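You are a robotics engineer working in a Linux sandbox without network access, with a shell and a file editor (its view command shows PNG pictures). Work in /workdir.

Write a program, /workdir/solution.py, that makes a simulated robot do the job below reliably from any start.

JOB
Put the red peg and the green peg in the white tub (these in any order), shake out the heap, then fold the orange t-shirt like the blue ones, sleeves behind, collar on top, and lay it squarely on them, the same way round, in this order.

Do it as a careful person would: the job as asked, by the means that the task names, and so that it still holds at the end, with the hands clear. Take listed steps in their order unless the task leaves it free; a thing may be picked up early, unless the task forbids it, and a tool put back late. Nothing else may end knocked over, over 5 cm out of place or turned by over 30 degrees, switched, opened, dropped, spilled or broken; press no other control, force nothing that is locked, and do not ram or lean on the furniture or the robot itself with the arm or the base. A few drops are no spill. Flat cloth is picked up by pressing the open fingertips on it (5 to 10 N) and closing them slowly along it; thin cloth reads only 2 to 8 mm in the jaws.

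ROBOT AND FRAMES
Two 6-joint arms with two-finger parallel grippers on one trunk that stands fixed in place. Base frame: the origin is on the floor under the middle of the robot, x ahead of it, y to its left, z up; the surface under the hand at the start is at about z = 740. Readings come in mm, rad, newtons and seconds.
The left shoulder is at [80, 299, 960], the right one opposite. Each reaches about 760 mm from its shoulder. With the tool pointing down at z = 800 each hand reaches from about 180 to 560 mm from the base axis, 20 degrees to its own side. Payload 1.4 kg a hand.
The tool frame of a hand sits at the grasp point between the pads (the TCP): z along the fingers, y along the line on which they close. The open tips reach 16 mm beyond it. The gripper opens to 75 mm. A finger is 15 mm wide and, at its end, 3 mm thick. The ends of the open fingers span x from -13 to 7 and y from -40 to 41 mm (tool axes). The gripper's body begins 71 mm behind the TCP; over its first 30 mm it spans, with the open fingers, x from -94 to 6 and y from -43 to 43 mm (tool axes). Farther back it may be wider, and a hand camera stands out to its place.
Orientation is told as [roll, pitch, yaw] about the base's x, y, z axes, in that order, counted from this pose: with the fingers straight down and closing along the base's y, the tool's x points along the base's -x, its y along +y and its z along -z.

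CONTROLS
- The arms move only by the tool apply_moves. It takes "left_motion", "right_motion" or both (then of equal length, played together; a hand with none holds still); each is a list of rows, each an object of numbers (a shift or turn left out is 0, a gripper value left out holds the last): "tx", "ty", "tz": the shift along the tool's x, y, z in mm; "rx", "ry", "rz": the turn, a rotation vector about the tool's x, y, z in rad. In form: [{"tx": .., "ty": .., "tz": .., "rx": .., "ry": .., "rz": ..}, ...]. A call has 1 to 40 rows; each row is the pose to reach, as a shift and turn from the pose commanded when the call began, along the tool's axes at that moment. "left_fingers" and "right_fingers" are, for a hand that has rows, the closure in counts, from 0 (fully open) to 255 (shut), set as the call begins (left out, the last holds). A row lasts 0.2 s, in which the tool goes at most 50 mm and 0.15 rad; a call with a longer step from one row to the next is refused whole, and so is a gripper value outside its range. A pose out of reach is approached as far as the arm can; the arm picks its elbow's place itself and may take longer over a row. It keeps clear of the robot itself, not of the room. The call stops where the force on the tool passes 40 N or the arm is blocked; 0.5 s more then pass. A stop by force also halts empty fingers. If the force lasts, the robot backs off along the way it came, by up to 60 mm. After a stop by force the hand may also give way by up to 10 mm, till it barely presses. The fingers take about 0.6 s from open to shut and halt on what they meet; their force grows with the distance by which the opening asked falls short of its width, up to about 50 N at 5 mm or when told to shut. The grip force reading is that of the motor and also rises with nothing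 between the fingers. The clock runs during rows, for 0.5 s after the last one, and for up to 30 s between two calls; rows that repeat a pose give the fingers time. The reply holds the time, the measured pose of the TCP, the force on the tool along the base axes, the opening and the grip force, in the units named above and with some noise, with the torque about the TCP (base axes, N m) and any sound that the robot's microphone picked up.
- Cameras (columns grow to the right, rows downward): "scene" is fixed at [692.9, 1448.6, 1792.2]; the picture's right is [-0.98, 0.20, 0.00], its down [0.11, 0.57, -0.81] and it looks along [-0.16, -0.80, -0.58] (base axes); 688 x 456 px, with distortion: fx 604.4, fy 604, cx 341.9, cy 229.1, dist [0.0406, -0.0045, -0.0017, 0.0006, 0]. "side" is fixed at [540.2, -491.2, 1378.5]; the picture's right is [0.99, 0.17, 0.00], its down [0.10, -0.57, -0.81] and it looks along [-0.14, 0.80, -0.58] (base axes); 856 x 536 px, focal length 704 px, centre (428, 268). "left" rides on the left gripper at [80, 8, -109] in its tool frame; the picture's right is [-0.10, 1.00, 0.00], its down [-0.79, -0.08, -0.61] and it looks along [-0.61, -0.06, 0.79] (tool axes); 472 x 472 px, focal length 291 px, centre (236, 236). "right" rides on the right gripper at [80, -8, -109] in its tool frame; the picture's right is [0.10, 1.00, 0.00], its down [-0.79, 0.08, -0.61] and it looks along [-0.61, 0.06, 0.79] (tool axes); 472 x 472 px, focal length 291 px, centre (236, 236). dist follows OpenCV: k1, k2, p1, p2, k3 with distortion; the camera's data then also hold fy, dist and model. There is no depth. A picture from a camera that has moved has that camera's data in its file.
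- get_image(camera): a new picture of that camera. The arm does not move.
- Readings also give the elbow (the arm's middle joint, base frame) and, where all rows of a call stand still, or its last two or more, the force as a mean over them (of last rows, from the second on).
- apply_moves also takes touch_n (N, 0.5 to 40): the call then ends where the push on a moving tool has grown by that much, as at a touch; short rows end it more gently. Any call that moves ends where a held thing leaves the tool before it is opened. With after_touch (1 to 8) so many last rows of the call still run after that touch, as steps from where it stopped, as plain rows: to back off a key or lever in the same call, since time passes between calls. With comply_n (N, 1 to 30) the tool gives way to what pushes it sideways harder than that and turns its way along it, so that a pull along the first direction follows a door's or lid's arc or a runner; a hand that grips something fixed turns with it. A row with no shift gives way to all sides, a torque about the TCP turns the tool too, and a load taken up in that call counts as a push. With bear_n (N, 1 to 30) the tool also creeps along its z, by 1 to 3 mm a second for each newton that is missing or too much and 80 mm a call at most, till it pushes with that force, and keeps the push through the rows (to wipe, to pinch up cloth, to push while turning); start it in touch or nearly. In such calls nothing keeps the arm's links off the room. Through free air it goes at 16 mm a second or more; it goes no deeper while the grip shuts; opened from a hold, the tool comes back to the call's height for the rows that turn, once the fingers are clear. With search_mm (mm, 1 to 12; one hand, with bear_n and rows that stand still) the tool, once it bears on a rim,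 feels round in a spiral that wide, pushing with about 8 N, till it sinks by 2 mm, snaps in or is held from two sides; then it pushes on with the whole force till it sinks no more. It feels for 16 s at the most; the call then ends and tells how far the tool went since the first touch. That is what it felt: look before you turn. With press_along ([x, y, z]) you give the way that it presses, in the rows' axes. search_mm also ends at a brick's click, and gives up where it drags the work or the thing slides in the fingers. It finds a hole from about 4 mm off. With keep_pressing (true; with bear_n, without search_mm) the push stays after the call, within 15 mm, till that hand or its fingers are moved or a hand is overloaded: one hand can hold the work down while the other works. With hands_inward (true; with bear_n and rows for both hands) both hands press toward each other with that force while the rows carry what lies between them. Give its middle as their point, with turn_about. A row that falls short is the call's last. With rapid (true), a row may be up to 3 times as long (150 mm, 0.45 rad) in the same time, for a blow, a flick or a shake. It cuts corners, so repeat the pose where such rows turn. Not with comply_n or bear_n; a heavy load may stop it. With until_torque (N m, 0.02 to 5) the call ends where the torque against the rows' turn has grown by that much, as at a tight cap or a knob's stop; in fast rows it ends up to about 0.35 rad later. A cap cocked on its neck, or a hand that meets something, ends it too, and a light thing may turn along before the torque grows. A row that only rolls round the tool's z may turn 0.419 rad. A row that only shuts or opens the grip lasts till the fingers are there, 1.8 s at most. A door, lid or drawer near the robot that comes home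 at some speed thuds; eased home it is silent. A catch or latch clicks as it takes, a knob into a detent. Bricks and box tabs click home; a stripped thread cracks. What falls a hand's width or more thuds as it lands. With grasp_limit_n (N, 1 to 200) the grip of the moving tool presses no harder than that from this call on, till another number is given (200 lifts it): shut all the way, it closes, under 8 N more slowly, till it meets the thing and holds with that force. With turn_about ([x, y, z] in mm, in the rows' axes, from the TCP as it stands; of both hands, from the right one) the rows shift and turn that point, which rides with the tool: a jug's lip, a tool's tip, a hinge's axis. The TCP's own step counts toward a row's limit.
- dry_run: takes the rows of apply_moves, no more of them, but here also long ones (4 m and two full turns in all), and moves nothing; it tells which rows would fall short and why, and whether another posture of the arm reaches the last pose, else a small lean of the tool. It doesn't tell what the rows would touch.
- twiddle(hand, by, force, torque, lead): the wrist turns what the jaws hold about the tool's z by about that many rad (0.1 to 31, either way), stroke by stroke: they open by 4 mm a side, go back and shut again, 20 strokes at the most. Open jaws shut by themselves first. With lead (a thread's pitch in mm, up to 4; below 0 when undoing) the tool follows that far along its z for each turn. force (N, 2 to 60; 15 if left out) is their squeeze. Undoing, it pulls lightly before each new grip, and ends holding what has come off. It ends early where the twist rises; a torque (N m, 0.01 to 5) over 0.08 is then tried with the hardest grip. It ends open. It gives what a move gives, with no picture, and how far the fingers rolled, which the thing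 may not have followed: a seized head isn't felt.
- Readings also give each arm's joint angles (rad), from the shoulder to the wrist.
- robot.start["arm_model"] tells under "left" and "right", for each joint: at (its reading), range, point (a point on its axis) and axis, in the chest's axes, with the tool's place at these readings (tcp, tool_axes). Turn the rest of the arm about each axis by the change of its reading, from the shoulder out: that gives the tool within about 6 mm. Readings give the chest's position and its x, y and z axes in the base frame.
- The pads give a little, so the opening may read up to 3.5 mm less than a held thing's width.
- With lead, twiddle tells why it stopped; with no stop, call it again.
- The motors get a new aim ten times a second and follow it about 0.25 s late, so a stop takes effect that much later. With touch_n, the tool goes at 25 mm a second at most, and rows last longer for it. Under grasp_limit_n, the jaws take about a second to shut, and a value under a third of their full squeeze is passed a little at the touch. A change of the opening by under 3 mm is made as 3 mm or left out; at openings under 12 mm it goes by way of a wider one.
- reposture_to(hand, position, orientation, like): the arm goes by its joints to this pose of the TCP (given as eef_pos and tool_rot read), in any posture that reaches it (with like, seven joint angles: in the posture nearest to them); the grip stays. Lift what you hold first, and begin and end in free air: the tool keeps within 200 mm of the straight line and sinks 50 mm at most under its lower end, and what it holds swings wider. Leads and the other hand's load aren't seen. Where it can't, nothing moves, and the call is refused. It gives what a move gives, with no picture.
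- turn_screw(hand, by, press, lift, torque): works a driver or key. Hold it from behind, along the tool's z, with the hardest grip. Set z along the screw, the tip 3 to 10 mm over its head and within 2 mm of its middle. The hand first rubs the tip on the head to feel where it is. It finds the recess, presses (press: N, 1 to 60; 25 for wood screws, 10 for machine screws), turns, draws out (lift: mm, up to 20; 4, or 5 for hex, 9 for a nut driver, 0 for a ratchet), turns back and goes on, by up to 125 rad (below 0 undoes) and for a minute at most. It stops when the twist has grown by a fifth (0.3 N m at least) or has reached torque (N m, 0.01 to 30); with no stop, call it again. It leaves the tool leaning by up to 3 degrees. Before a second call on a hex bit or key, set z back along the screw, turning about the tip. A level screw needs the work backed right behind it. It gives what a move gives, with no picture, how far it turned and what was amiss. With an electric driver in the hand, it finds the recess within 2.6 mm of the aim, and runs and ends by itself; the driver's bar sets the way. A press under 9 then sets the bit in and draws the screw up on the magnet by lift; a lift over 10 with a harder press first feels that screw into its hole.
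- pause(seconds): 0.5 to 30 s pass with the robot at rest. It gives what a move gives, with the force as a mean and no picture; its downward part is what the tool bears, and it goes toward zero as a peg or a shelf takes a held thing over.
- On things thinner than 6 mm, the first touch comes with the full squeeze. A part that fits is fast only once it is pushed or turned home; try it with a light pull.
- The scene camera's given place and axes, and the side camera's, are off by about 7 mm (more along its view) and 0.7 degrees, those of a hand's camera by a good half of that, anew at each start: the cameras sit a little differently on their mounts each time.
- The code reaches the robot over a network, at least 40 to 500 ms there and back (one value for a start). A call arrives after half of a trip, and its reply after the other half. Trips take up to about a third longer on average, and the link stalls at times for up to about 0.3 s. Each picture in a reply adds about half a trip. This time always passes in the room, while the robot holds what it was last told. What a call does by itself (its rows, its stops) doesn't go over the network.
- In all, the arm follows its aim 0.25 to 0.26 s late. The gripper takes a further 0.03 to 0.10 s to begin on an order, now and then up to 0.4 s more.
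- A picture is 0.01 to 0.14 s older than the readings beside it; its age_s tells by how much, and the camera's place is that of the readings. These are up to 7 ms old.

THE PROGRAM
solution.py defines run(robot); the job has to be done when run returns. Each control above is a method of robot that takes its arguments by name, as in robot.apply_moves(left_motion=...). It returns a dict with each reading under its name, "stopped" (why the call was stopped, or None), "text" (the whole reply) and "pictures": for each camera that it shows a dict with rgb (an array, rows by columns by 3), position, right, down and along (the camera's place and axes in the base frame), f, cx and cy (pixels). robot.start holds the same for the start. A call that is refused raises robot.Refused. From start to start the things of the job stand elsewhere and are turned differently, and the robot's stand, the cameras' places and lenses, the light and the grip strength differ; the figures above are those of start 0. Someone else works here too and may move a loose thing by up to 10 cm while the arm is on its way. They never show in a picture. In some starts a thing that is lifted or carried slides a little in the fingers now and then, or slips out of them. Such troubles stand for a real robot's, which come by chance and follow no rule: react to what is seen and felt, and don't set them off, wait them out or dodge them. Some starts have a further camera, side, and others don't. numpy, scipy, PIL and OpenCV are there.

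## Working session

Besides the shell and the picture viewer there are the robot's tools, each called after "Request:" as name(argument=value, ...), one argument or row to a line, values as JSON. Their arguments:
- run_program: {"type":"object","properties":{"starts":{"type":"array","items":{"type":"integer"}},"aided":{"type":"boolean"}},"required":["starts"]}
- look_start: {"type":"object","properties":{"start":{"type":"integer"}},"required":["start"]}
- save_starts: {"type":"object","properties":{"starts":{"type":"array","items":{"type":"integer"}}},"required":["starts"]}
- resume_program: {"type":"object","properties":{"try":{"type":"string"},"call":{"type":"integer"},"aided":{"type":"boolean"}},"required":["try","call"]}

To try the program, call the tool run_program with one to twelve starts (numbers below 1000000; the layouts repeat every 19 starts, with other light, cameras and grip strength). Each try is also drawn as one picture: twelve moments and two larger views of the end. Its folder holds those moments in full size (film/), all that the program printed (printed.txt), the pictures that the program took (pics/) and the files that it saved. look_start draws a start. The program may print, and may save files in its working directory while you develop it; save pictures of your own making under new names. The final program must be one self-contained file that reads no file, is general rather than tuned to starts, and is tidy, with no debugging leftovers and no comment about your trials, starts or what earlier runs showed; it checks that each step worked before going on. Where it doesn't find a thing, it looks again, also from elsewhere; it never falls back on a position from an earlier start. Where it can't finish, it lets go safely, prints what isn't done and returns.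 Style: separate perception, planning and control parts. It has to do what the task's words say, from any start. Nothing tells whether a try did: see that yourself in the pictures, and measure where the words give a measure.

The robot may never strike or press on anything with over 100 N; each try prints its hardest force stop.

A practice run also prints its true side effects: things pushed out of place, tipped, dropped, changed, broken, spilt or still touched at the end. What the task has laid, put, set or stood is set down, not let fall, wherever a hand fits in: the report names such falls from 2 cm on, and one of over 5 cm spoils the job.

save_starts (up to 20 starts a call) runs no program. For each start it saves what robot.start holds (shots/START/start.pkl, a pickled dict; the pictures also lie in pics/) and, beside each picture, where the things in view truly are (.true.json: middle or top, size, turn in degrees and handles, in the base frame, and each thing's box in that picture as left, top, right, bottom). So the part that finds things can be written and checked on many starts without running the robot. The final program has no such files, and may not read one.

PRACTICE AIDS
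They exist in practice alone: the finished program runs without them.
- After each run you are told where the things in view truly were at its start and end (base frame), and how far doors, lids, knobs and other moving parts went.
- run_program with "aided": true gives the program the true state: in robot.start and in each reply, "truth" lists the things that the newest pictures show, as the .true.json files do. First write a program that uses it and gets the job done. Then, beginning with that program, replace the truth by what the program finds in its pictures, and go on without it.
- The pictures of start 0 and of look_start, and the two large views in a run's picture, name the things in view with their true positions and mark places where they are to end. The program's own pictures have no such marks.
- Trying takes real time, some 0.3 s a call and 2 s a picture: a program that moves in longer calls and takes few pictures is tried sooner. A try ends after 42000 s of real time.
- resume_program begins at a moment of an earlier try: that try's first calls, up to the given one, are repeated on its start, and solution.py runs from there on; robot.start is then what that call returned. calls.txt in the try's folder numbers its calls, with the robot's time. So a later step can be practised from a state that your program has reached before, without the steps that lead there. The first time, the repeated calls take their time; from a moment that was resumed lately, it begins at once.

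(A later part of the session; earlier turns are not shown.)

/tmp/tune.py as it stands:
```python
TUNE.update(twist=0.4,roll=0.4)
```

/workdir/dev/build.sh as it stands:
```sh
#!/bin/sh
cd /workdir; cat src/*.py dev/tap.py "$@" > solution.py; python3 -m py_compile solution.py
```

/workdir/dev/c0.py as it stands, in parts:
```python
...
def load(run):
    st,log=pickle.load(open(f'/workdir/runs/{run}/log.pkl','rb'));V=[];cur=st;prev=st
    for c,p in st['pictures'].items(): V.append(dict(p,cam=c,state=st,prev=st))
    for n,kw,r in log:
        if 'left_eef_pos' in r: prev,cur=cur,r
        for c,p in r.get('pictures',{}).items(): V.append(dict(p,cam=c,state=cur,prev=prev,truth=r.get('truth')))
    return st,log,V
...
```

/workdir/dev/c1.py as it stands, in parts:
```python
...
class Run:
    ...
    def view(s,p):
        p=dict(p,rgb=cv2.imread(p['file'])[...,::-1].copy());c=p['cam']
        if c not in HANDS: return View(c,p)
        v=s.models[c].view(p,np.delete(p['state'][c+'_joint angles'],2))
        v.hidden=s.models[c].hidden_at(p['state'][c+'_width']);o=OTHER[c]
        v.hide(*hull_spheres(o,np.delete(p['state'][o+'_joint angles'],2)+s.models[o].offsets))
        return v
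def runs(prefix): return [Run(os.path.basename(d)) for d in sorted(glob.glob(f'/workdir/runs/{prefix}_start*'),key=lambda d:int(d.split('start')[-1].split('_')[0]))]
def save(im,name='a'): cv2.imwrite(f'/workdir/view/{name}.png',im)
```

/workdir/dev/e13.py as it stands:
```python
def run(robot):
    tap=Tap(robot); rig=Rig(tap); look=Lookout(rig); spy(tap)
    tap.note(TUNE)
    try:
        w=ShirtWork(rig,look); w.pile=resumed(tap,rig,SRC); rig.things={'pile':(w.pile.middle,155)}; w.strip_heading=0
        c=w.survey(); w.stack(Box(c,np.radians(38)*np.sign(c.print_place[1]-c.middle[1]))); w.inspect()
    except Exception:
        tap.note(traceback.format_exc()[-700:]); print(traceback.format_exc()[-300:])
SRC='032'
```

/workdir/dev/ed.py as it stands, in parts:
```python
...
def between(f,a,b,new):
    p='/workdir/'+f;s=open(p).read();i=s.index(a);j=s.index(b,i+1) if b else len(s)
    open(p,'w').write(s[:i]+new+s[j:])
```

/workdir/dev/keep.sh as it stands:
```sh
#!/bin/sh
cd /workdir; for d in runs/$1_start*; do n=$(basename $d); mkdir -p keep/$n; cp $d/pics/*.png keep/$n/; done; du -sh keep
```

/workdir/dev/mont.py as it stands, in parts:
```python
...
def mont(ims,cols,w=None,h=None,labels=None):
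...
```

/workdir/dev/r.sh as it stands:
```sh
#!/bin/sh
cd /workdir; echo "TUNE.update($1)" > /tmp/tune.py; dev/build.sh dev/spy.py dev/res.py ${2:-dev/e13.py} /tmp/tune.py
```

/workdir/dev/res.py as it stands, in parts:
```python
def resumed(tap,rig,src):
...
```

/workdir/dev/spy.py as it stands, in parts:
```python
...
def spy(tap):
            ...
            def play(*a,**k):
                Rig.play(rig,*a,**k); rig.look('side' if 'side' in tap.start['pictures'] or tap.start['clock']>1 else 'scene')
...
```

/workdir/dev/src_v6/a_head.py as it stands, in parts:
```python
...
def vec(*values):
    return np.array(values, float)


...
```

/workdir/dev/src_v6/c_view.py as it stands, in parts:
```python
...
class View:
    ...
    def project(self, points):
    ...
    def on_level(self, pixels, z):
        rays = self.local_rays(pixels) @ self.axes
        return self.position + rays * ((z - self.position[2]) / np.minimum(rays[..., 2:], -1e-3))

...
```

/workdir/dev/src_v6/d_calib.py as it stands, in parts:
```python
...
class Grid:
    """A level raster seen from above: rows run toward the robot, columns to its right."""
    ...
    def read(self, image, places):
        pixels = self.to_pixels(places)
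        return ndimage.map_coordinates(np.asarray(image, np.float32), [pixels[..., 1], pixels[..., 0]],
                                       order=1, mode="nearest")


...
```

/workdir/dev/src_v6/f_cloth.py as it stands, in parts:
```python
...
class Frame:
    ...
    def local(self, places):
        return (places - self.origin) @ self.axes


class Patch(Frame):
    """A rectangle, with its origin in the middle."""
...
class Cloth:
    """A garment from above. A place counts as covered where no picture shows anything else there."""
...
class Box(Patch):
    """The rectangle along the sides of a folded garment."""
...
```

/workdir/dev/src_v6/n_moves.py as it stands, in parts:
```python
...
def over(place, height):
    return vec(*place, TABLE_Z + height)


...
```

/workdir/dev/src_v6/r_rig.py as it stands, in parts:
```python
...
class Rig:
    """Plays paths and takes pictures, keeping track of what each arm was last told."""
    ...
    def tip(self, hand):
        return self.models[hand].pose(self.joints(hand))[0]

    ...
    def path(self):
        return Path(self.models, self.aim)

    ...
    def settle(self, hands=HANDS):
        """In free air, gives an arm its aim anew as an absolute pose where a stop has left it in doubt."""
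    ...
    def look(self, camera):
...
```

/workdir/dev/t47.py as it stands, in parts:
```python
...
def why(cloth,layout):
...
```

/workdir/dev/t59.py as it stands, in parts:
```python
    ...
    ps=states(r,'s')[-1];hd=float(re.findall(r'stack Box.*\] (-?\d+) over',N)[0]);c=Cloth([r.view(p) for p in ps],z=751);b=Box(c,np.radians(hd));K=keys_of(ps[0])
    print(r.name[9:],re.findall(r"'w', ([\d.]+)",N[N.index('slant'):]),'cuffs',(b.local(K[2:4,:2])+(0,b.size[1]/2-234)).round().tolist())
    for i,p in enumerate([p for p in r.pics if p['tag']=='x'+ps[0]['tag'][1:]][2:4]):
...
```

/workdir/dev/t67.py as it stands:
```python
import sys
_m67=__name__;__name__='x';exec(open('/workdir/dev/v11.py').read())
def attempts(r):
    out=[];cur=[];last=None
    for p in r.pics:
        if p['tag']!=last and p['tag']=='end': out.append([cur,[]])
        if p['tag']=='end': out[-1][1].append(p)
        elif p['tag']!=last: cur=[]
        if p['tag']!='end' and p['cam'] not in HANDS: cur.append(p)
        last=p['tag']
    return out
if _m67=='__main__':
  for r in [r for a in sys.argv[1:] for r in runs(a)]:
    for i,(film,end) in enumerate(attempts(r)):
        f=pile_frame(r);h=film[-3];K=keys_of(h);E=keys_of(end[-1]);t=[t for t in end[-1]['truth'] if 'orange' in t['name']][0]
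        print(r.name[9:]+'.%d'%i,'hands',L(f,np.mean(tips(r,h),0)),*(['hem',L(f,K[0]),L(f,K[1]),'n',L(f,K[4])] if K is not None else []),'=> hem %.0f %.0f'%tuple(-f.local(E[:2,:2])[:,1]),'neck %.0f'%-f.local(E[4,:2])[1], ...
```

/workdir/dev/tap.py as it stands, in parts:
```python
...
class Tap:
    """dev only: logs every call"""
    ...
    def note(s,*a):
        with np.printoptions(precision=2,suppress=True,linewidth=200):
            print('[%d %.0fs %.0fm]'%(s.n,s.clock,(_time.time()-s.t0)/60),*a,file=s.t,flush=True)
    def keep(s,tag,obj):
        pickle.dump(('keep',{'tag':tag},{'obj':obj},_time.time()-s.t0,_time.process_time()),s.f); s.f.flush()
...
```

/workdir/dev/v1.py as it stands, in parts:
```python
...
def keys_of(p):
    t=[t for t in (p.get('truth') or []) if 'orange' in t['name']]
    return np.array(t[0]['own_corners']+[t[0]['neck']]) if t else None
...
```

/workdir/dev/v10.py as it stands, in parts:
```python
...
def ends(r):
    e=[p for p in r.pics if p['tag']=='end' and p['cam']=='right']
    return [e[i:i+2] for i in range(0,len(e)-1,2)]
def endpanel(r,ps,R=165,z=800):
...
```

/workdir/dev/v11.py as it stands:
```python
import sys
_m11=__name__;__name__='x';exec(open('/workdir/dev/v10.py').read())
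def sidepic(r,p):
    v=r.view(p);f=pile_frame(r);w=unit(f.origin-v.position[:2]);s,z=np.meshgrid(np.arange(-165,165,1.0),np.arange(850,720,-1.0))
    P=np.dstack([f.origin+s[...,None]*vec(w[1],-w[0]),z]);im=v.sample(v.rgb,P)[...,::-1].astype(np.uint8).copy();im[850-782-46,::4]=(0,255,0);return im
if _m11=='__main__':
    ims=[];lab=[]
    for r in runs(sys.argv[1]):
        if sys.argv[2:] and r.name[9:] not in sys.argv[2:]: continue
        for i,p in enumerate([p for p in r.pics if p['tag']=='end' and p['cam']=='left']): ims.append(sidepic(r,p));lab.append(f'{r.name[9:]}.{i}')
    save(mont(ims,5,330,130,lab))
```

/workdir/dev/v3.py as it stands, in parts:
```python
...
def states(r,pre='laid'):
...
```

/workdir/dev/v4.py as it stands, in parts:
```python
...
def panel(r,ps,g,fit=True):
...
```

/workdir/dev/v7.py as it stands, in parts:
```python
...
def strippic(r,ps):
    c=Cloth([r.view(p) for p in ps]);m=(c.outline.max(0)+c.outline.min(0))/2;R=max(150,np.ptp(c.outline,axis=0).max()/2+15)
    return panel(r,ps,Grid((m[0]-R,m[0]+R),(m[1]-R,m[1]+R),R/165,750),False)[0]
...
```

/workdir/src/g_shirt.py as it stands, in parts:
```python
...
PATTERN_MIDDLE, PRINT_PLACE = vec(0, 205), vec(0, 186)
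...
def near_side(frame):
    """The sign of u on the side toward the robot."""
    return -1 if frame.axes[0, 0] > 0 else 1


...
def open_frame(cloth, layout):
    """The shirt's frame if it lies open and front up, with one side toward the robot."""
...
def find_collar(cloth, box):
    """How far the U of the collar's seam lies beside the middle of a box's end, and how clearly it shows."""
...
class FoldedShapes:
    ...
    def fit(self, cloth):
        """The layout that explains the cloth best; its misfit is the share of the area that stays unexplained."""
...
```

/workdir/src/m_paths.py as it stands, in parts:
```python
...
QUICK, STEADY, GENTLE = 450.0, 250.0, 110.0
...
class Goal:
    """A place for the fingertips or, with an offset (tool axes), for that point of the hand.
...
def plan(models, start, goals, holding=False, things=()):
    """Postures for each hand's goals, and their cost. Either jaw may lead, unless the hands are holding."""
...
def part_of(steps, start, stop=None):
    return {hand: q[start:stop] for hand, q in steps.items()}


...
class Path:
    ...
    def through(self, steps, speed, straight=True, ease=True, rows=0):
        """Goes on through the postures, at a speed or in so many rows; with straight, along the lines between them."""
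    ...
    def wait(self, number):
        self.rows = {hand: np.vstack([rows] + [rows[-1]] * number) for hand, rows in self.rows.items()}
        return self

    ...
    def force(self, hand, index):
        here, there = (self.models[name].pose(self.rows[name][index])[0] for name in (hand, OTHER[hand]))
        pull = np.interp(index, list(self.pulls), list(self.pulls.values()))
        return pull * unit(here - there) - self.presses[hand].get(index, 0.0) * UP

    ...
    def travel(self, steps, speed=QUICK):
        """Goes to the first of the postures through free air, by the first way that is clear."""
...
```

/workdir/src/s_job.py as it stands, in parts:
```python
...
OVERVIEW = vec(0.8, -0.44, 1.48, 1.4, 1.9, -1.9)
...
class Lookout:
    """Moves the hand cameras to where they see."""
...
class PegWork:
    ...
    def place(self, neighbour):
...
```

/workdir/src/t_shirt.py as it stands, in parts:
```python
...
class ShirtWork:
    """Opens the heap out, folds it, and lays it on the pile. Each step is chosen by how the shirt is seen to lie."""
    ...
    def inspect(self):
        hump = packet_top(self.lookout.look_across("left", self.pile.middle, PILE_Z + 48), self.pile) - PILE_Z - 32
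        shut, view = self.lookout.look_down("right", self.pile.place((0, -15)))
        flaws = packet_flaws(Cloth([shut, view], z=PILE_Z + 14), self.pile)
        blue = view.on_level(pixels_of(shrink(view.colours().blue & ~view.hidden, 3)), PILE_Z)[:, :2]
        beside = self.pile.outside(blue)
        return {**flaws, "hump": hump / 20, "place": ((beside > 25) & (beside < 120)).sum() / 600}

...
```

```bash
cd /workdir && cat dev/res.py; cat > dev/e16.py <<'EOF'
def run(robot):
    tap=Tap(robot); rig=Rig(tap); look=Lookout(rig); spy(tap)
    try:
        w=ShirtWork(rig,look); w.pile=resumed(tap,rig,SRC); rig.things={'pile':(w.pile.middle,155)}; P=w.pile
        def top(tag):
            rig.look('right')
            for t in tap.truth or []:
                if 'orange' in t['name']: print(tag,t['top_z']-782,t['centre'][2]-782,end='; ')
        rig.settle()
        for uv in ((25,85),(-25,85),(-25,40),(25,40),(25,-5),(-25,-5)):
            st=rig.plan({'right':[Goal(over(P.place(uv),h),P.angle,0.3) for h in (110,42+10)]})
            rig.play(rig.path().travel(st).through(part_of(st,1),GENTLE).wait(3),{'right':75})
            print('f',rig.force('right')[2],'z',round(rig.tip('right')[2]-782),end=' ');top('down')
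            rig.play(rig.path().through(part_of(st,0,1),GENTLE).wait(2));top('up');print()
        rig.travel({'right':[OVERVIEW]}); print(w.inspect());top('end')
    except Exception:
        tap.note(traceback.format_exc()[-700:]); print(traceback.format_exc()[-300:])
SRC='036'
EOF
dev/r.sh "" dev/e16.py
```

```text
def resumed(tap,rig,src):
    f=open(f'/workdir/runs/{src}_start{start_no()}/log2.pkl','rb')
    while True:
        name,kw,r,*_=pickle.load(f)
        if name=='keep' and kw['tag']=='models':
            for h in HANDS: rig.models[h].__dict__.update(r['obj'][h])
            break
    keep_models(tap,rig); rig.settle()
    line=[l for l in open(f'/workdir/runs/{src}_start{start_no()}/notes.txt')]
    x,y,w,l,a=map(float,re.findall(r'-?[\d.]+',[l for l in line if '] Box' in l][0].split('Box')[1])[:5])
    return Patch(vec(x,y),np.radians(a+90),vec(w,l))
```

Request:
resume_program(
  try="036_start76",
  call=105,
  aided=true,
)

```text
start 76: the program ran to its end; ended at 222 s after 35 calls; force stops 0; side effects: none; picture: runs/037_start76/film.png
truly, at the start (base frame, mm): red peg middle [489.0, 261.0, 748.0], turned -97.0 degrees; peg tub top [537.0, 406.0, 744.0], turned -81.0 degrees; green peg middle [546.0, 273.0, 748.0], turned -96.0 degrees; orange t-shirt middle [582.0, -11.0, 767.0], its own corners (two of the hem, then the upper outer ends) [[598.0, -42.0, 745.0], [603.0, -15.0, 741.0], [671.0, 49.0, 741.0], [486.0, -34.0, 742.0]], the middle of its top edge [570.0, 34.0, 743.0], 22% lying open; brown carton back wall middle [425.0, 34.0, 675.0], turned to 89.8 degrees (shut 90.0, open 0.0); white tub middle [537.0, 406.0, 763.0], turned -81.0 degrees
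truly, at the end (base frame, mm): red peg middle [535.0, 430.0, 752.0], turned -164.0 degrees; peg tub top [537.0, 406.0, 744.0], turned -81.0 degrees; green peg middle [538.0, 396.0, 752.0], turned 8.0 degrees; orange t-shirt middle [500.0, -385.0, 796.0], its own corners (two of the hem, then the upper outer ends) [[518.0, -323.0, 783.0], [576.0, -357.0, 788.0], [550.0, -349.0, 783.0], [574.0, -401.0, 802.0]], the middle of its top edge [611.0, -327.0, 784.0], 28% lying open; folded blue t-shirt middle [508.0, -384.0, 771.0], turned -63.0 degrees; folded blue t-shirt middle [521.0, -389.0, 750.0], turned -66.0 degrees
truly, parts that move: brown carton back wall turns from 90 (shut) to 0 (open) degrees: 89.8 at the start, 89.8 to 89.8 on the way, 89.8 at the end
f 2.7 z 12 down 45.0 16.0; up 46.0 17.0; 
f 2.5 z 12 down 46.0 15.0; up 46.0 16.0; 
f 2.7 z 14 down 46.0 14.0; up 45.0 15.0; 
f 2.3 z 13 down 37.0 13.0; up 40.0 15.0; 
f 3.4 z 15 down 37.0 12.0; up 39.0 14.0; 
f 3.5 z 15 down 39.0 12.0; up 40.0 14.0; 
{'edges': np.float64(0.26846801227285993), 'size': np.float64(0.42186994836076336), 'outline': np.float64(0.31480806736127914), 'corners': np.float64(0.6114535510188696), 'middle': np.float64(0.42), 'front': np.float64(0.39002876416384574), 'hump': np.float64(0.4909376118032981), 'place': np.float64(0.0)}
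end 40.0 14.0;
```

```bash
cd /workdir && dev/keep.sh 037; cat > dev/v12.py <<'EOF'
import sys
__name__='x';exec(open('/workdir/dev/t67.py').read())
ims=[];lab=[]
for r in [r for a in sys.argv[1:] for r in ([Run(a)] if '_' in a else runs(a))]:
    S=[p for p in r.pics if p['tag']=='end' and p['cam']=='left']
    for i,p in enumerate(S):
        k=r.pics.index(p);ims.append(np.vstack([endpanel(r,r.pics[k+1:k+3])[20:-20],sidepic(r,p)]));lab.append(f'{r.name[:3]} {r.name[9:]}.{i}')
save(mont(ims,min(5,len(ims)),330,420,lab))
EOF
python3 - <<'EOF'
import sys;sys.path.insert(0,'/workdir/dev');from ed import *
between('dev/e16.py','        rig.settle()','    except','''        rig.settle();top('start')
        for depth in (8,-2):
          for v in (95,60,25,-10,-45):
            for u in (22,-22):
              st=rig.plan({'right':[Goal(over(P.place((u,v)),h),P.angle,0.3) for h in (105,42+depth)]})
              rig.play(rig.path().travel(st).through(part_of(st,1),GENTLE).wait(2),{'right':75})
              print('f',rig.force('right')[2],'z',round(rig.tip('right')[2]-782),end=' ')
              rig.play(rig.path().through(part_of(st,0,1),GENTLE))
            top('up');print()
          rig.travel({'right':[OVERVIEW]}); print(*['%s%.2f'%(k[0],v) for k,v in w.inspect().items()]);tap.keep('tag','x')
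''')
EOF
dev/r.sh "" dev/e16.py
```

```text
460M	keep
```

Request:
resume_program(
  try="036_start76",
  call=105,
  aided=true,
)

```text
start 76: the program ran to its end; ended at 275 s after 69 calls; force stops 0; side effects: none; picture: runs/038_start76/film.png
truly, at the start (base frame, mm): red peg middle [489.0, 261.0, 748.0], turned -97.0 degrees; peg tub top [537.0, 406.0, 744.0], turned -81.0 degrees; green peg middle [546.0, 273.0, 748.0], turned -96.0 degrees; orange t-shirt middle [582.0, -11.0, 767.0], its own corners (two of the hem, then the upper outer ends) [[598.0, -42.0, 745.0], [603.0, -15.0, 741.0], [671.0, 49.0, 741.0], [486.0, -34.0, 742.0]], the middle of its top edge [570.0, 34.0, 743.0], 22% lying open; brown carton back wall middle [425.0, 34.0, 675.0], turned to 89.8 degrees (shut 90.0, open 0.0); white tub middle [537.0, 406.0, 763.0], turned -81.0 degrees
truly, at the end (base frame, mm): red peg middle [535.0, 430.0, 752.0], turned -164.0 degrees; peg tub top [537.0, 406.0, 744.0], turned -81.0 degrees; green peg middle [538.0, 396.0, 752.0], turned 8.0 degrees; orange t-shirt middle [500.0, -385.0, 794.0], its own corners (two of the hem, then the upper outer ends) [[518.0, -323.0, 783.0], [575.0, -358.0, 788.0], [549.0, -348.0, 783.0], [575.0, -402.0, 800.0]], the middle of its top edge [613.0, -327.0, 783.0], 29% lying open; folded blue t-shirt middle [508.0, -384.0, 771.0], turned -63.0 degrees; folded blue t-shirt middle [521.0, -389.0, 750.0], turned -66.0 degrees
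truly, parts that move: brown carton back wall turns from 90 (shut) to 0 (open) degrees: 89.8 at the start, 89.8 to 89.8 on the way, 89.8 at the end
start 49.0 17.0; f 3.3 z 11 f 3.2 z 11 up 46.0 16.0; 
f 4.0 z 11 f 2.1 z 11 up 42.0 15.0; 
f 4.3 z 12 f 4.0 z 13 up 36.0 14.0; 
f 3.7 z 12 f 4.7 z 14 up 35.0 13.0; 
f 4.9 z 12 f 4.3 z 12 up 34.0 13.0; 
e0.34 s0.65 o0.29 c0.64 m0.48 f0.35 h0.13 p0.00
f 7.8 z 6 f 6.9 z 7 up 34.0 12.0; 
f 6.6 z 8 f 5.6 z 7 up 34.0 12.0; 
f 6.7 z 9 f 6.3 z 9 up 32.0 12.0; 
f 6.1 z 8 f 8.7 z 10 up 32.0 12.0; 
f 6.9 z 11 f 8.3 z 10 up 31.0 12.0; 
e0.40 s0.70 o0.34 c0.63 m0.42 f0.35 h-0.05 p0.00
```

```bash
cd /workdir && dev/keep.sh 038; python3 dev/v12.py 036_start76 037 038
```

```text
464M	keep
Traceback (most recent call last):
  File "/workdir/dev/v12.py", line 7, in <module>
    k=r.pics.index(p);ims.append(np.vstack([endpanel(r,r.pics[k+1:k+3])[20:-20],sidepic(r,p)]));lab.append(f'{r.name[:3]} {r.name[9:]}.{i}')
ValueError: The truth value of an array with more than one element is ambiguous. Use a.any() or a.all()
```

View /workdir/view/a.png

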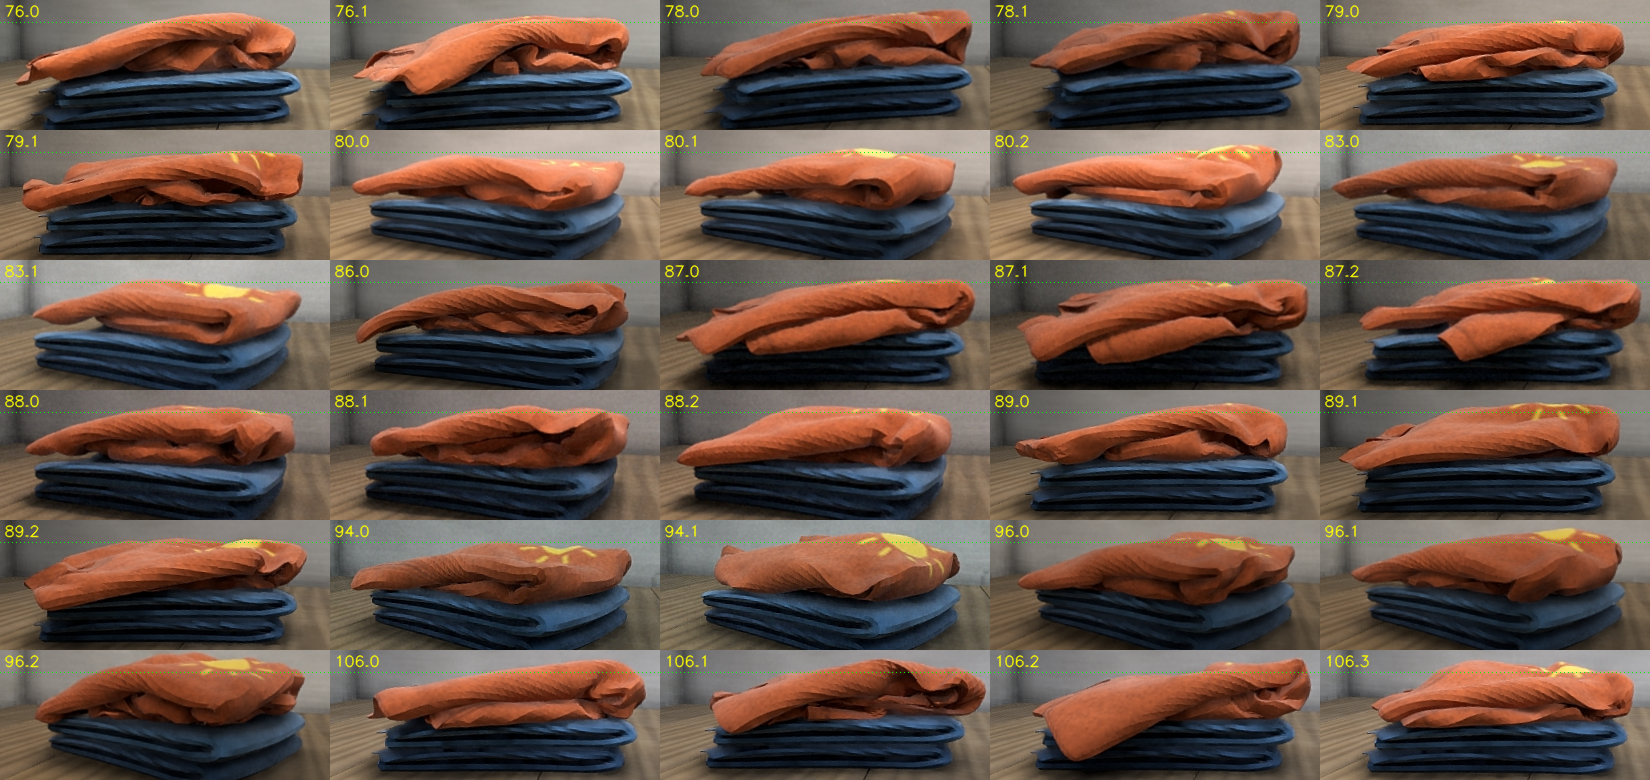

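```bash
cd /workdir && sed -i 's/k=r.pics.index(p)/k=[q is p for q in r.pics].index(True)/' dev/v12.py && python3 dev/v12.py 036_start76 037 038
```

```text
(no output)
```

View /workdir/view/a.png

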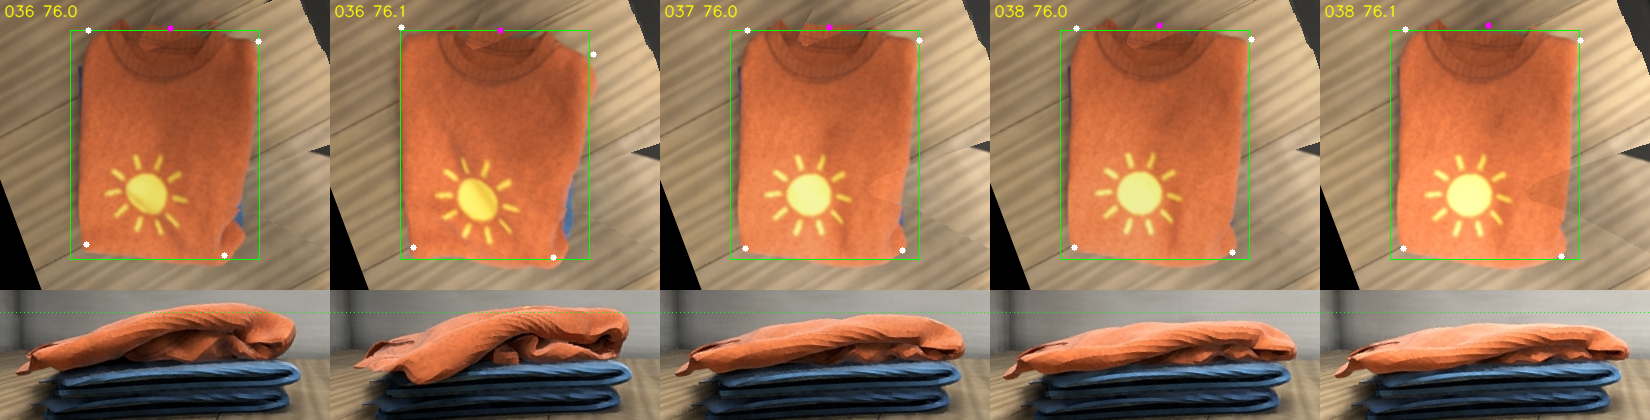

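```bash
cd /workdir && cat > dev/t68.py <<'EOF'
import sys
__name__='x';exec(open('/workdir/dev/t67.py').read())
for r in runs(sys.argv[1]):
    for ps in ends(r)[:1]:
        V=[r.view(p) for p in ps];g=[cv2.cvtColor(v.rgb,cv2.COLOR_RGB2GRAY)[10:160,60:410].astype(np.float32) for v in V]
        sh=cv2.phaseCorrelate(*g)[0];c=ps[0]['call']
        P=V[0].on_level(vec(235,85),790)
        print(r.name[9:],'img',np.round(sh,1),'pred',(V[1].project(P)-(235,85)).round(1),'age',[p.get('age_s') for p in ps],'dq',((V[1].joints-V[0].joints)*1000).round(),((V[0].joints-np.delete(ps[0]['state']['right_joint angles'],2))*1000).round(),[r.calls[k][2].get('clock') for k in (c-2,c-1,c,c+1)])
EOF
python3 dev/t68.py 036
```

```text
76 img [5.9 0.7] pred [1.6 0.6] age [0.027, 0.029] dq [  0.   5. -21.  14.  -1.   3.] [-3.  1. 13. -1. -1. -1.] [179.4, 181.2, None, 182.7]
78 img [-0.1 -0.3] pred [ 0.2 -1.3] age [0.05, 0.041] dq [ 3.  2. -1. -0.  0.  5.] [ 0.  3. -2. -0.  1. -1.] [247.1, 248.8, None, 249.8]
79 img [2.7 0.2] pred [2.6 1.6] age [0.114, 0.121] dq [ -2.   3. -11.   2.  -0.  -1.] [-3.  2.  0. -2.  0. -2.] [333.9, 335.9, None, 337.6]
80 img [ 1.5 -0. ] pred [ 1.6 -0.9] age [0.088, 0.093] dq [ 2.  4. -4. -3.  1.  6.] [ 0. -1.  1.  0. -0.  1.] [195.2, 196.9, None, 198.4]
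83 img [-0.7 -0.2] pred [-1.3 -0.7] age [0.031, 0.037] dq [  1.   8. -10.   9.   0.   3.] [-1.  0. -1. -2. -1. -0.] [249.2, 250.8, None, 252.2]
86 img [0.2 0.3] pred [0.2 0.6] age [0.044, 0.039] dq [-1.  5. -2. -2.  2.  6.] [-1. -0. -0. -1. -1. -1.] [313.7, 315.4, None, 316.5]
87 img [0.9 0.2] pred [1.  0.1] age [0.026, 0.022] dq [  2.   5. -15.  10.   2.   8.] [-4.  1. -0.  1. -1.  0.] [179.8, 181.5, None, 184.0]
88 img [ 3.  -0.4] pred [ 2.7 -0.6] age [0.077, 0.101] dq [ 2. -1.  1. -7.  1. 10.] [-2. -1.  4. -4.  2. -3.] [173.1, 174.7, None, 176.6]
89 img [13.5  0.2] pred [3.  1.5] age [0.053, 0.05] dq [ -1.   4. -21.  11.  -0.   7.] [-1.  0.  9.  0. -1. -1.] [298.5, 300.2, None, 301.2]
94 img [-0.5  0.9] pred [-0.2  1. ] age [0.094, 0.098] dq [ 2.  3. -3.  2.  4.  7.] [ 0. -1.  2. -1.  0. -1.] [203.2, 204.9, None, 206.9]
96 img [-0.2  1.1] pred [-0.5  2. ] age [0.049, 0.037] dq [-2. -0.  0.  0.  3. -0.] [ 1.  1. -3. -0.  1. -1.] [190.7, 192.5, None, 195.0]
106 img [-0.5 -1. ] pred [-0.4 -2.4] age [0.029, 0.028] dq [ 7. -1.  2. -0.  3. 18.] [-3.  1. -1.  1.  0. -1.] [175.4, 177.0, None, 178.8]
```

```bash
cd /workdir && cat > dev/t69.py <<'EOF'
import sys
A=sys.argv[1:];sys.argv=sys.argv[:1];exec(open('/workdir/dev/t47.py').read())
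ims=[];lab=[];g=Grid((170,770),(-290,310),2.4,745)
for r in [r for a in A for r in runs(a)]:
    N=open(r.dir+'/notes.txt').read();o=[];parts=re.split(r'\] S\d+ Cloth',N)
    for ps in states(r,'s'):
        k=int(ps[0]['tag'][1:]);txt=parts[k];before=parts[k-1]
        if 'stack Box' in txt: o.append('STACK |');continue
        if 'tuck_sides' in before:
            c=Cloth([r.view(p) for p in ps],z=751);hd=np.radians(38)*(1 if abs(float(re.findall(r'tuck_sides.*\] (-?\d+)\)',before)[0]))>90 else -1);b=Box(c,hd)
            off=b.local(c.print_place) + (0, b.size[1] / 2) - PRINT_PLACE if c.print_place is not None else vec(0,0)
            o.append('BAD(%s f%.2f o%.0f sun%s col%.0f)'%(b.size.round(),b.filled,b.overhang,off.round(),find_collar(c,b)[0]));ims.append(strippic(r,ps));lab.append(f'{r.name[9:]} s{k}');continue
        if 'shake_out' in txt: o.append('SH');continue
        c=Cloth([r.view(p) for p in ps]);lay=F.fit(c);fr='*'*(c.print_place is not None);w=why(c,lay);o.append(w+fr)
        if fr and len(w)<3 and w not in('OK','M'): ims.append(panel(r,ps,g)[0]);lab.append(f'{r.name[9:]} s{k} {w}')
    print(r.name[9:],' '.join(o))
save(mont(ims,7,235,235,lab))
EOF
python3 dev/t69.py 036
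```

```text
76 SH bLc OK* STACK | SH abLh abLc* bLch* abLc abLh abLch h* abLc* c* bLch* OK abLch* bLc* OK OK* STACK |
78 SH bLch abLch* abLh h* OK OK* STACK | SH bLc* OK OK* BAD([164. 428.] f0.97 o13 sun[ 31. -13.] col20) bLc p* c bLc OK* STACK | SH bLc* aLc* h* OK OK* BAD([171. 426.] f0.95 o16 sun[ 32. -14.] col20) bLch*
79 SH abLch bLh OK* BAD([164. 421.] f0.92 o14 sun[ 26. -14.] col46) bLch* h OK* STACK | SH bLc* bLch M* bLh OK* STACK | SH bsLch* OK OK* BAD([197. 426.] f0.91 o9 sun[22. -3.] col26) bLch h* OK h* OK
80 SH abLh* OK OK* STACK | SH abL a* OK* STACK | SH bLh M* bLch M* bLch abch* Lch* h OK* STACK |
83 SH abL* bLch* c h* OK OK* STACK | SH bLc* bLc* ac* h* a* OK* STACK | SH bLc* a* h* OK OK* BAD([180. 434.] f0.94 o12 sun[ 34. -13.] col18) bLc h* OK
86 SH abLch h* OK OK* BAD([175. 430.] f0.94 o11 sun[ 34. -20.] col15) bLch* c OK* STACK | SH bLc* SH SH M bLh* OK OK* BAD([172. 424.] f0.96 o13 sun[ 33. -13.] col20) bLc* bLch h* h OK* BAD([171. 428.] f0.95 o9 sun[32.  1.] col24) bLch
87 SH abLc OK* STACK | SH bLch* c* OK h* OK OK* STACK | SH bLc* ac* OK* BAD([163. 427.] f0.96 o11 sun[ 33. -20.] col20) bLch* OK OK* STACK |
88 SH bLc OK* STACK | SH bLc M* bLc* M M c h* OK OK* STACK | SH bLc* bLch OK OK* STACK |
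89 SH abLc abLh h p* bch M* abLh OK* STACK | SH bLch* bh* OK OK* STACK | SH bLc* M* bLh* OK OK* STACK |
94 SH bLch* OK OK* STACK | SH bLc bLch* h OK* BAD([183. 429.] f0.91 o5 sun[ 29. -26.] col0) M* bpLch* bLch bpLch abL M* bLh Lh* OK OK* STACK |
96 SH abLh* OK OK* STACK | SH bLc* M* bsLh* aLc bc c* OK OK* STACK | SH bLc* OK OK* STACK |
106 SH abLc OK* STACK | SH bLc* M* bLc* h* OK OK* STACK | SH bLc* OK OK* STACK | SH bLc* OK* STACK |
```

View /workdir/view/a.png

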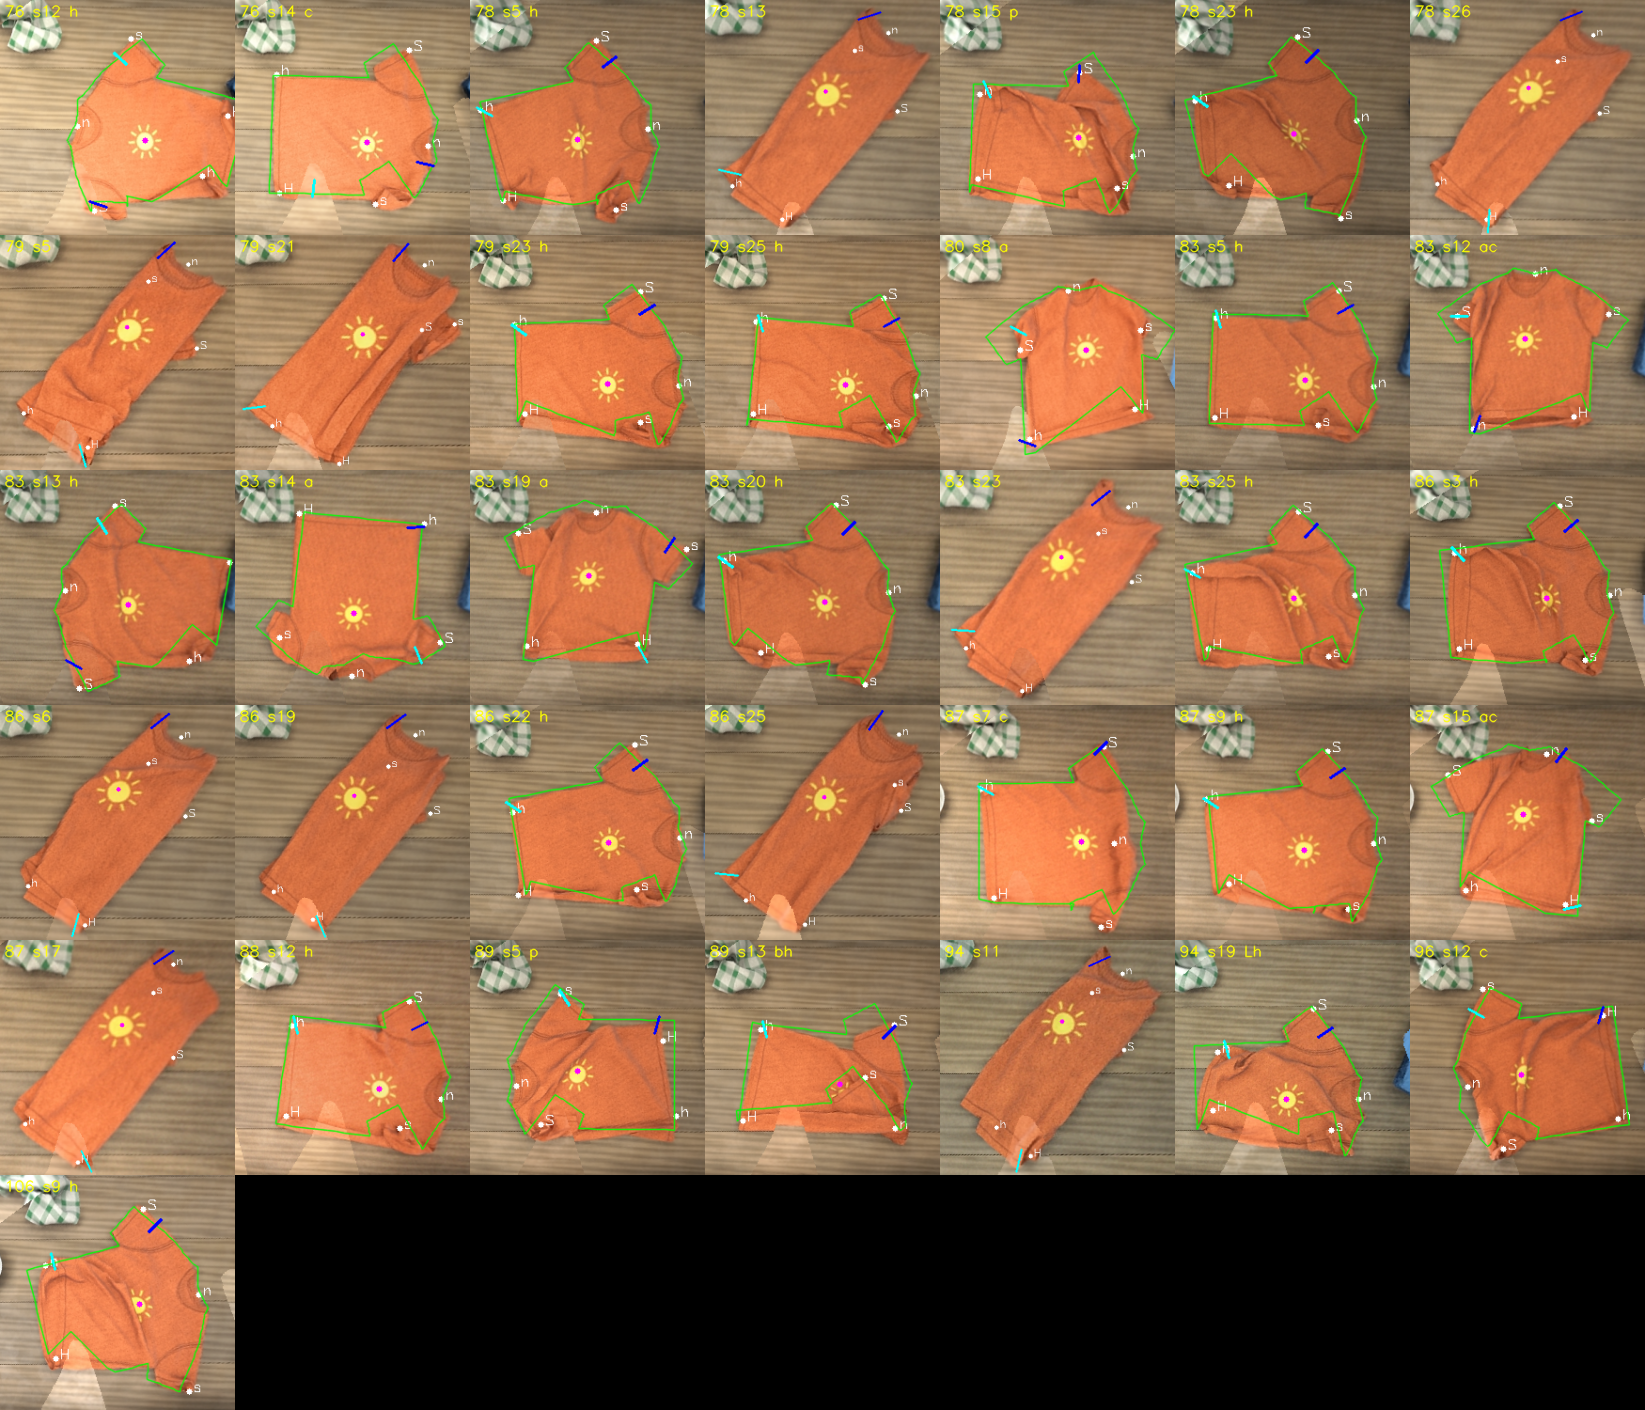

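```bash
cd /workdir && cat > dev/t70.py <<'EOF'
import sys
A=sys.argv[1:];sys.argv=sys.argv[:1];exec(open('/workdir/dev/t47.py').read())
rows=[]
for r in [r for a in A for r in runs(a)]:
    N=open(r.dir+'/notes.txt').read();parts=re.split(r'\] S\d+ Cloth',N);S=states(r,'s')
    for i,ps in enumerate(S):
        k=int(ps[0]['tag'][1:]);before=parts[k-1]
        if 'tuck_sides' not in before or 'TROUBLE' in before: continue
        st=re.findall(r'SET (.*)',''.join(parts[:k]));st=st[-1] if st else ''
        c=Cloth([r.view(p) for p in ps],z=751);sg=(1 if abs(float(re.findall(r'tuck_sides.*\] (-?\d+)\)',before)[0]))>90 else -1);b=Box(c,np.radians(38)*sg)
        if c.print_place is None: continue
        ns=near_side(b);U,V=b.local(c.places).T;U=U*ns;V=V+b.size[1]/2
        su=b.local(c.print_place)[0]*ns;cu=find_collar(c,b)[0]*ns;e=lambda v:(U[abs(V-v)<6].max(),U[abs(V-v)<6].min())
        c0=Cloth([r.view(p) for p in S[i-1]]);f=open_frame(c0,F.fit(c0));K=keys_of(S[i-1][0]);K1=keys_of(ps[0])
        n0=f.local(K[4,:2])[0]*near_side(f) if K is not None and f else np.nan;n1=b.local(K1[4,:2])[0]*ns if K1 is not None else np.nan
        w=re.findall(r"'w', ([\d.]+)",before)[-2:][::sg]
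        rows.append((sg,st,r.name[9:],k,[e(60)[0]-cu,cu-e(60)[1],e(186)[0]-su,su-e(186)[1],np.subtract(*e(300)),np.subtract(*e(385)),cu,n1,su,n0,f.local(c0.print_place)[0]*near_side(f) if f else np.nan,*map(float,w)]))
print('collar near far | sun near far | w300 w385 | cu neck su | open neck sun | grips')
for x in sorted(rows): print('%2d %s %3s s%-2d'%x[:4],' '.join('%4.0f'%v for v in x[4]))
for sg in (-1,1):
    M=np.array([x[4] for x in rows if x[0]==sg]);print(sg,len(M),np.nanmedian(M,0).round(),np.nanstd(M,0).round())
EOF
python3 dev/t70.py 036
```

```text
collar near far | sun near far | w300 w385 | cu neck su | open neck sun | grips
-1 0.45 174 106 s17   80   72   87   74  162  167   -3    6   -8    9   -2    4    4
-1 0.45 174  78 s26   98   54  118   55  168  162  -20   -7  -32    1  -18    4    4
-1 0.45 174  79 s16  101   45  109   58  178  164  -16    7  -25    5  -24    4    4
-1 0.45 174  80 s5    76   77   84   76  171  176    6    4   -3    3   -0    4    4
-1 0.45 174  87 s12   85   65   96   68  163  176   -6    7  -13    8   -7    3    4
-1 0.45 174  96 s5    84   75   90   78  169  174   -2    0   -5    9   -1    4    4
-1 0.45 181  78 s8    94   62   94   65  152  170  -14   -3  -18    2   -9    4    4
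-1 0.45 181  86 s6    96   53  124   59  169  172  -15   -7  -34    1  -19    4    4
-1 0.45 181  86 s10   90   60   99   67  172  171   -9   -5  -20    2   -9    4    4
-1 0.45 181  88 s21   85   71   99   67  160  161   -9   -0  -16   13   -9    4    3
-1 0.45 181  89 s16   84   67   92   65  163  164   -9    5  -13   14   -8    4    4
-1 0.45 181  96 s20   88   63   88   69  166  168   -6   -3   -8    1    0    4    4
-1 0.62 174 106 s12   87   77  103   71  169  169   -6    7  -15   19   -6    4    4
-1 0.62 174  78 s13  100   56  114   54  154  163  -20  -12  -31    0  -16    4    3
-1 0.62 174  78 s19   83   72  100   71  164  165   -2   12  -15   12  -13    4    4
-1 0.62 174  79 s5   104   35   92   52  163  161  -46  -25  -26    4   -6    3    3
-1 0.62 174  79 s9    91   65   93   70  154  171  -12   -4  -11    7   -3    4    4
-1 0.62 174  83 s8    62   96   81   81  168  166   20   26   -2   19   -4    4    4
-1 0.62 174  86 s19   99   59  119   57  165  164  -20  -19  -33   -5   -5    4    3
-1 0.62 174  86 s25  103   57  107   55  163  175  -24   -3  -32   11  -24    4    4
-1 0.62 174  89 s23   97   64  112   57  161  163  -14    9  -28   33  -11    5    4
-1 0.62 174  94 s11   90   65  111   61  184  183   -0    2  -29    4  -12    4    2
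-1 0.62 174  94 s22   86   71   83   78  154  144   -4    0   -5   -0   -0    3    3
-1 0.62 181 106 s21   68   89   88   82  173  175   15   37   -4   29  -10    4    3
-1 0.62 181  79 s21  132   75   91   73  188  203  -26  -23  -22    8   -3    4    4
-1 0.62 181  83 s23  104   52  124   56  176  189  -18    0  -34    7  -13    3    4
-1 0.62 181  87 s17  101   51  112   49  163  171  -20  -29  -33   20   -5    3    4
-1 0.62 181  87 s21   82   64  100   65  167  173   -4    8  -17    4  -13    4    4
-1 0.62 181  88 s15   83   80   99   75  175  176    6   18  -13   18  -13    4    4
 1 0.45 174  76 s4    89   63   91   63  165  163  -14  -13  -17    1   -4    4    4
 1 0.45 174  83 s16  100   61   85   76  163  178  -18  -14   -7   -1    1    3    4
 1 0.45 174  88 s4    70   82   95   66  157  158   10   22  -18   16   -4    4    3
 1 0.45 181 106 s4    76   71  102   57  176  183    9   17  -22    9   -2    4    3
 1 0.45 181  80 s21   94   69  100   68  175  174  -12   -4  -18    6  -12    4    4
 1 0.45 181  94 s5    96   72  111   66  185  186   -6   -8  -21    0   -4    4    4
 1 0.62 174  87 s4    74   79   77   81  171  180   -8   -0   -8   18   -5    4    4
 1 0.62 181  76 s21   93   65   92   61  161  169  -15  -10  -22   10   -7    4    4
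 1 0.62 181  80 s10  100   59  107   69  181  188   -8   -1  -18   -1    0    3    2
 1 0.62 181  89 s10   79   74   87   66  162  147    0   -4  -13    5   -4    4    4
 1 0.62 181  96 s15   90   72  105   66  175  185   -9   -8  -21    1  -12    4    4
-1 29 [ 90.  65.  99.  67. 166. 170.  -9.   0. -17.   7.  -9.   4.   4.] [13. 13. 12.  9.  8. 10. 13. 14. 11.  9.  7.  0.  0.]
1 11 [ 90.  71.  95.  66. 171. 178.  -8.  -4. -18.   5.  -4.   4.   4.] [10.  7. 10.  6.  9. 13.  9. 11.  5.  6.  4.  0.  1.]
```

```bash
cd /workdir && python3 - <<'EOF'
import sys;sys.path.insert(0,'/workdir/dev');from ed import *
sub('dev/t70.py',"*map(float,w)]","*(np.multiply(find_collar(c0,Patch(f.place((0,212)),f.angle,vec(170,424))),(near_side(f),100)) if f else (np.nan,np.nan)),float(st.split()[-1] if st else 0)]","for x in sorted(rows): print","pickle.dump(rows,open('/tmp/rows.pkl','wb'))\nfor x in sorted(rows)*('V' in os.environ): print")
EOF
python3 dev/t70.py 036; python3 - <<'EOF'
import pickle,numpy as np
np.set_printoptions(precision=2,suppress=True,linewidth=200)
R=pickle.load(open('/tmp/rows.pkl','rb'));M=np.array([x[4] for x in R]);print(M[:,[11,12,9,6]].T.round())
X=np.c_[np.ones(len(M)),M[:,11],M[:,10],M[:,13]-178]
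for n,i in zip('cnear cfar snear sfar w300 w385 cu neck su'.split(),range(9)):
    w=np.ones(len(M))
    for _ in range(10):
        b=np.linalg.lstsq(X*w[:,None],M[:,i]*w,rcond=None)[0];e=M[:,i]-X@b;w=1/np.sqrt(1+(e/8)**2)
    print(n,b,'mad before',np.median(abs(M[:,i]-np.median(M[:,i]))).round(1),'after',np.median(abs(e)).round(1),'sd',M[:,i].std().round(1),e.std().round(1))
EOF
```

```text
collar near far | sun near far | w300 w385 | cu neck su | open neck sun | grips
-1 29 [ 90.  65.  99.  67. 166. 170.  -9.   0. -17.   7.  -9.  -3.  56. 174.] [13. 13. 12.  9.  8. 10. 13. 14. 11.  9.  7. 10. 13.  3.]
1 11 [ 90.  71.  95.  66. 171. 178.  -8.  -4. -18.   5.  -4.  -6.  54. 181.] [10.  7. 10.  6.  9. 13.  9. 11.  5.  6.  4. 31.  7.  3.]
[[ -6.  -2.  -3. -21.   2.  -9.  -8.  -3.  -3.   2.  -3.  -6.  -8.   9.  98.  -4.  -4.  -0.  -8.  -4.  22.  -2.  -0.  -6.  -9.  -9.  -0.   4.  -3.  39.  -8.  -0.  -2.   2. -21.  -4.   4.  15.  -3.
    6.]
 [ 54.  51.  74.  43.  59.  68.  49.  51.  47.  39.  63.  63.  66.  51.  48.  54.  74.  79.  69.  70.  54.  58.  56.  58.  58.  50.  44.  49.  37.  28.  70.  64.  65.  75.  59.  77.  50.  50.  46.
   52.]
 [  1.  10.   2.   0.  12.   1.   4.   7.   5.   8.   3.  -1.   6.  19.  -1.   7.   1.   2.  -5.  11.  18.   8.  20.   4.  16.  18.  13.   5.  14.  33.   0.   4.  -0.   9.   1.   1.   9.  19.   9.
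   29.]
 [-14. -15. -14. -20.  -2. -20. -46. -12. -16. -26.   6.  -8. -12.  20. -18. -18. -15.  -9. -20. -24.  -8.  -6. -20.  -4.  10.   6.  -9.   0.  -9. -14.  -6.  -0.  -4.  -2.  -9.  -6.   9.  -6.  -3.
   15.]]
cnear [83.99  0.12 -0.71  0.08] mad before 7.4 after 5.6 sd 12.3 12.0
cfar [73.32 -0.07  0.87  0.05] mad before 6.7 after 5.2 sd 11.4 10.7
snear [88.1  -0.03 -1.05  0.09] mad before 8.7 after 4.5 sd 11.8 9.5
sfar [71.48  0.05  0.65 -0.15] mad before 7.0 after 3.9 sd 8.4 7.3
w300 [167.06   0.    -0.1    0.79] mad before 5.1 after 4.8 sd 8.6 8.2
w385 [171.78   0.09   0.12   0.99] mad before 6.2 after 5.1 sd 10.9 10.3
cu [-4.16 -0.11  0.62 -0.22] mad before 6.8 after 5.8 sd 11.9 11.6
neck [-1.09  0.18 -0.   -0.43] mad before 7.4 after 5.5 sd 13.2 13.6
su [-10.21   0.03   0.93  -0.32] mad before 6.6 after 5.7 sd 9.4 7.6
```

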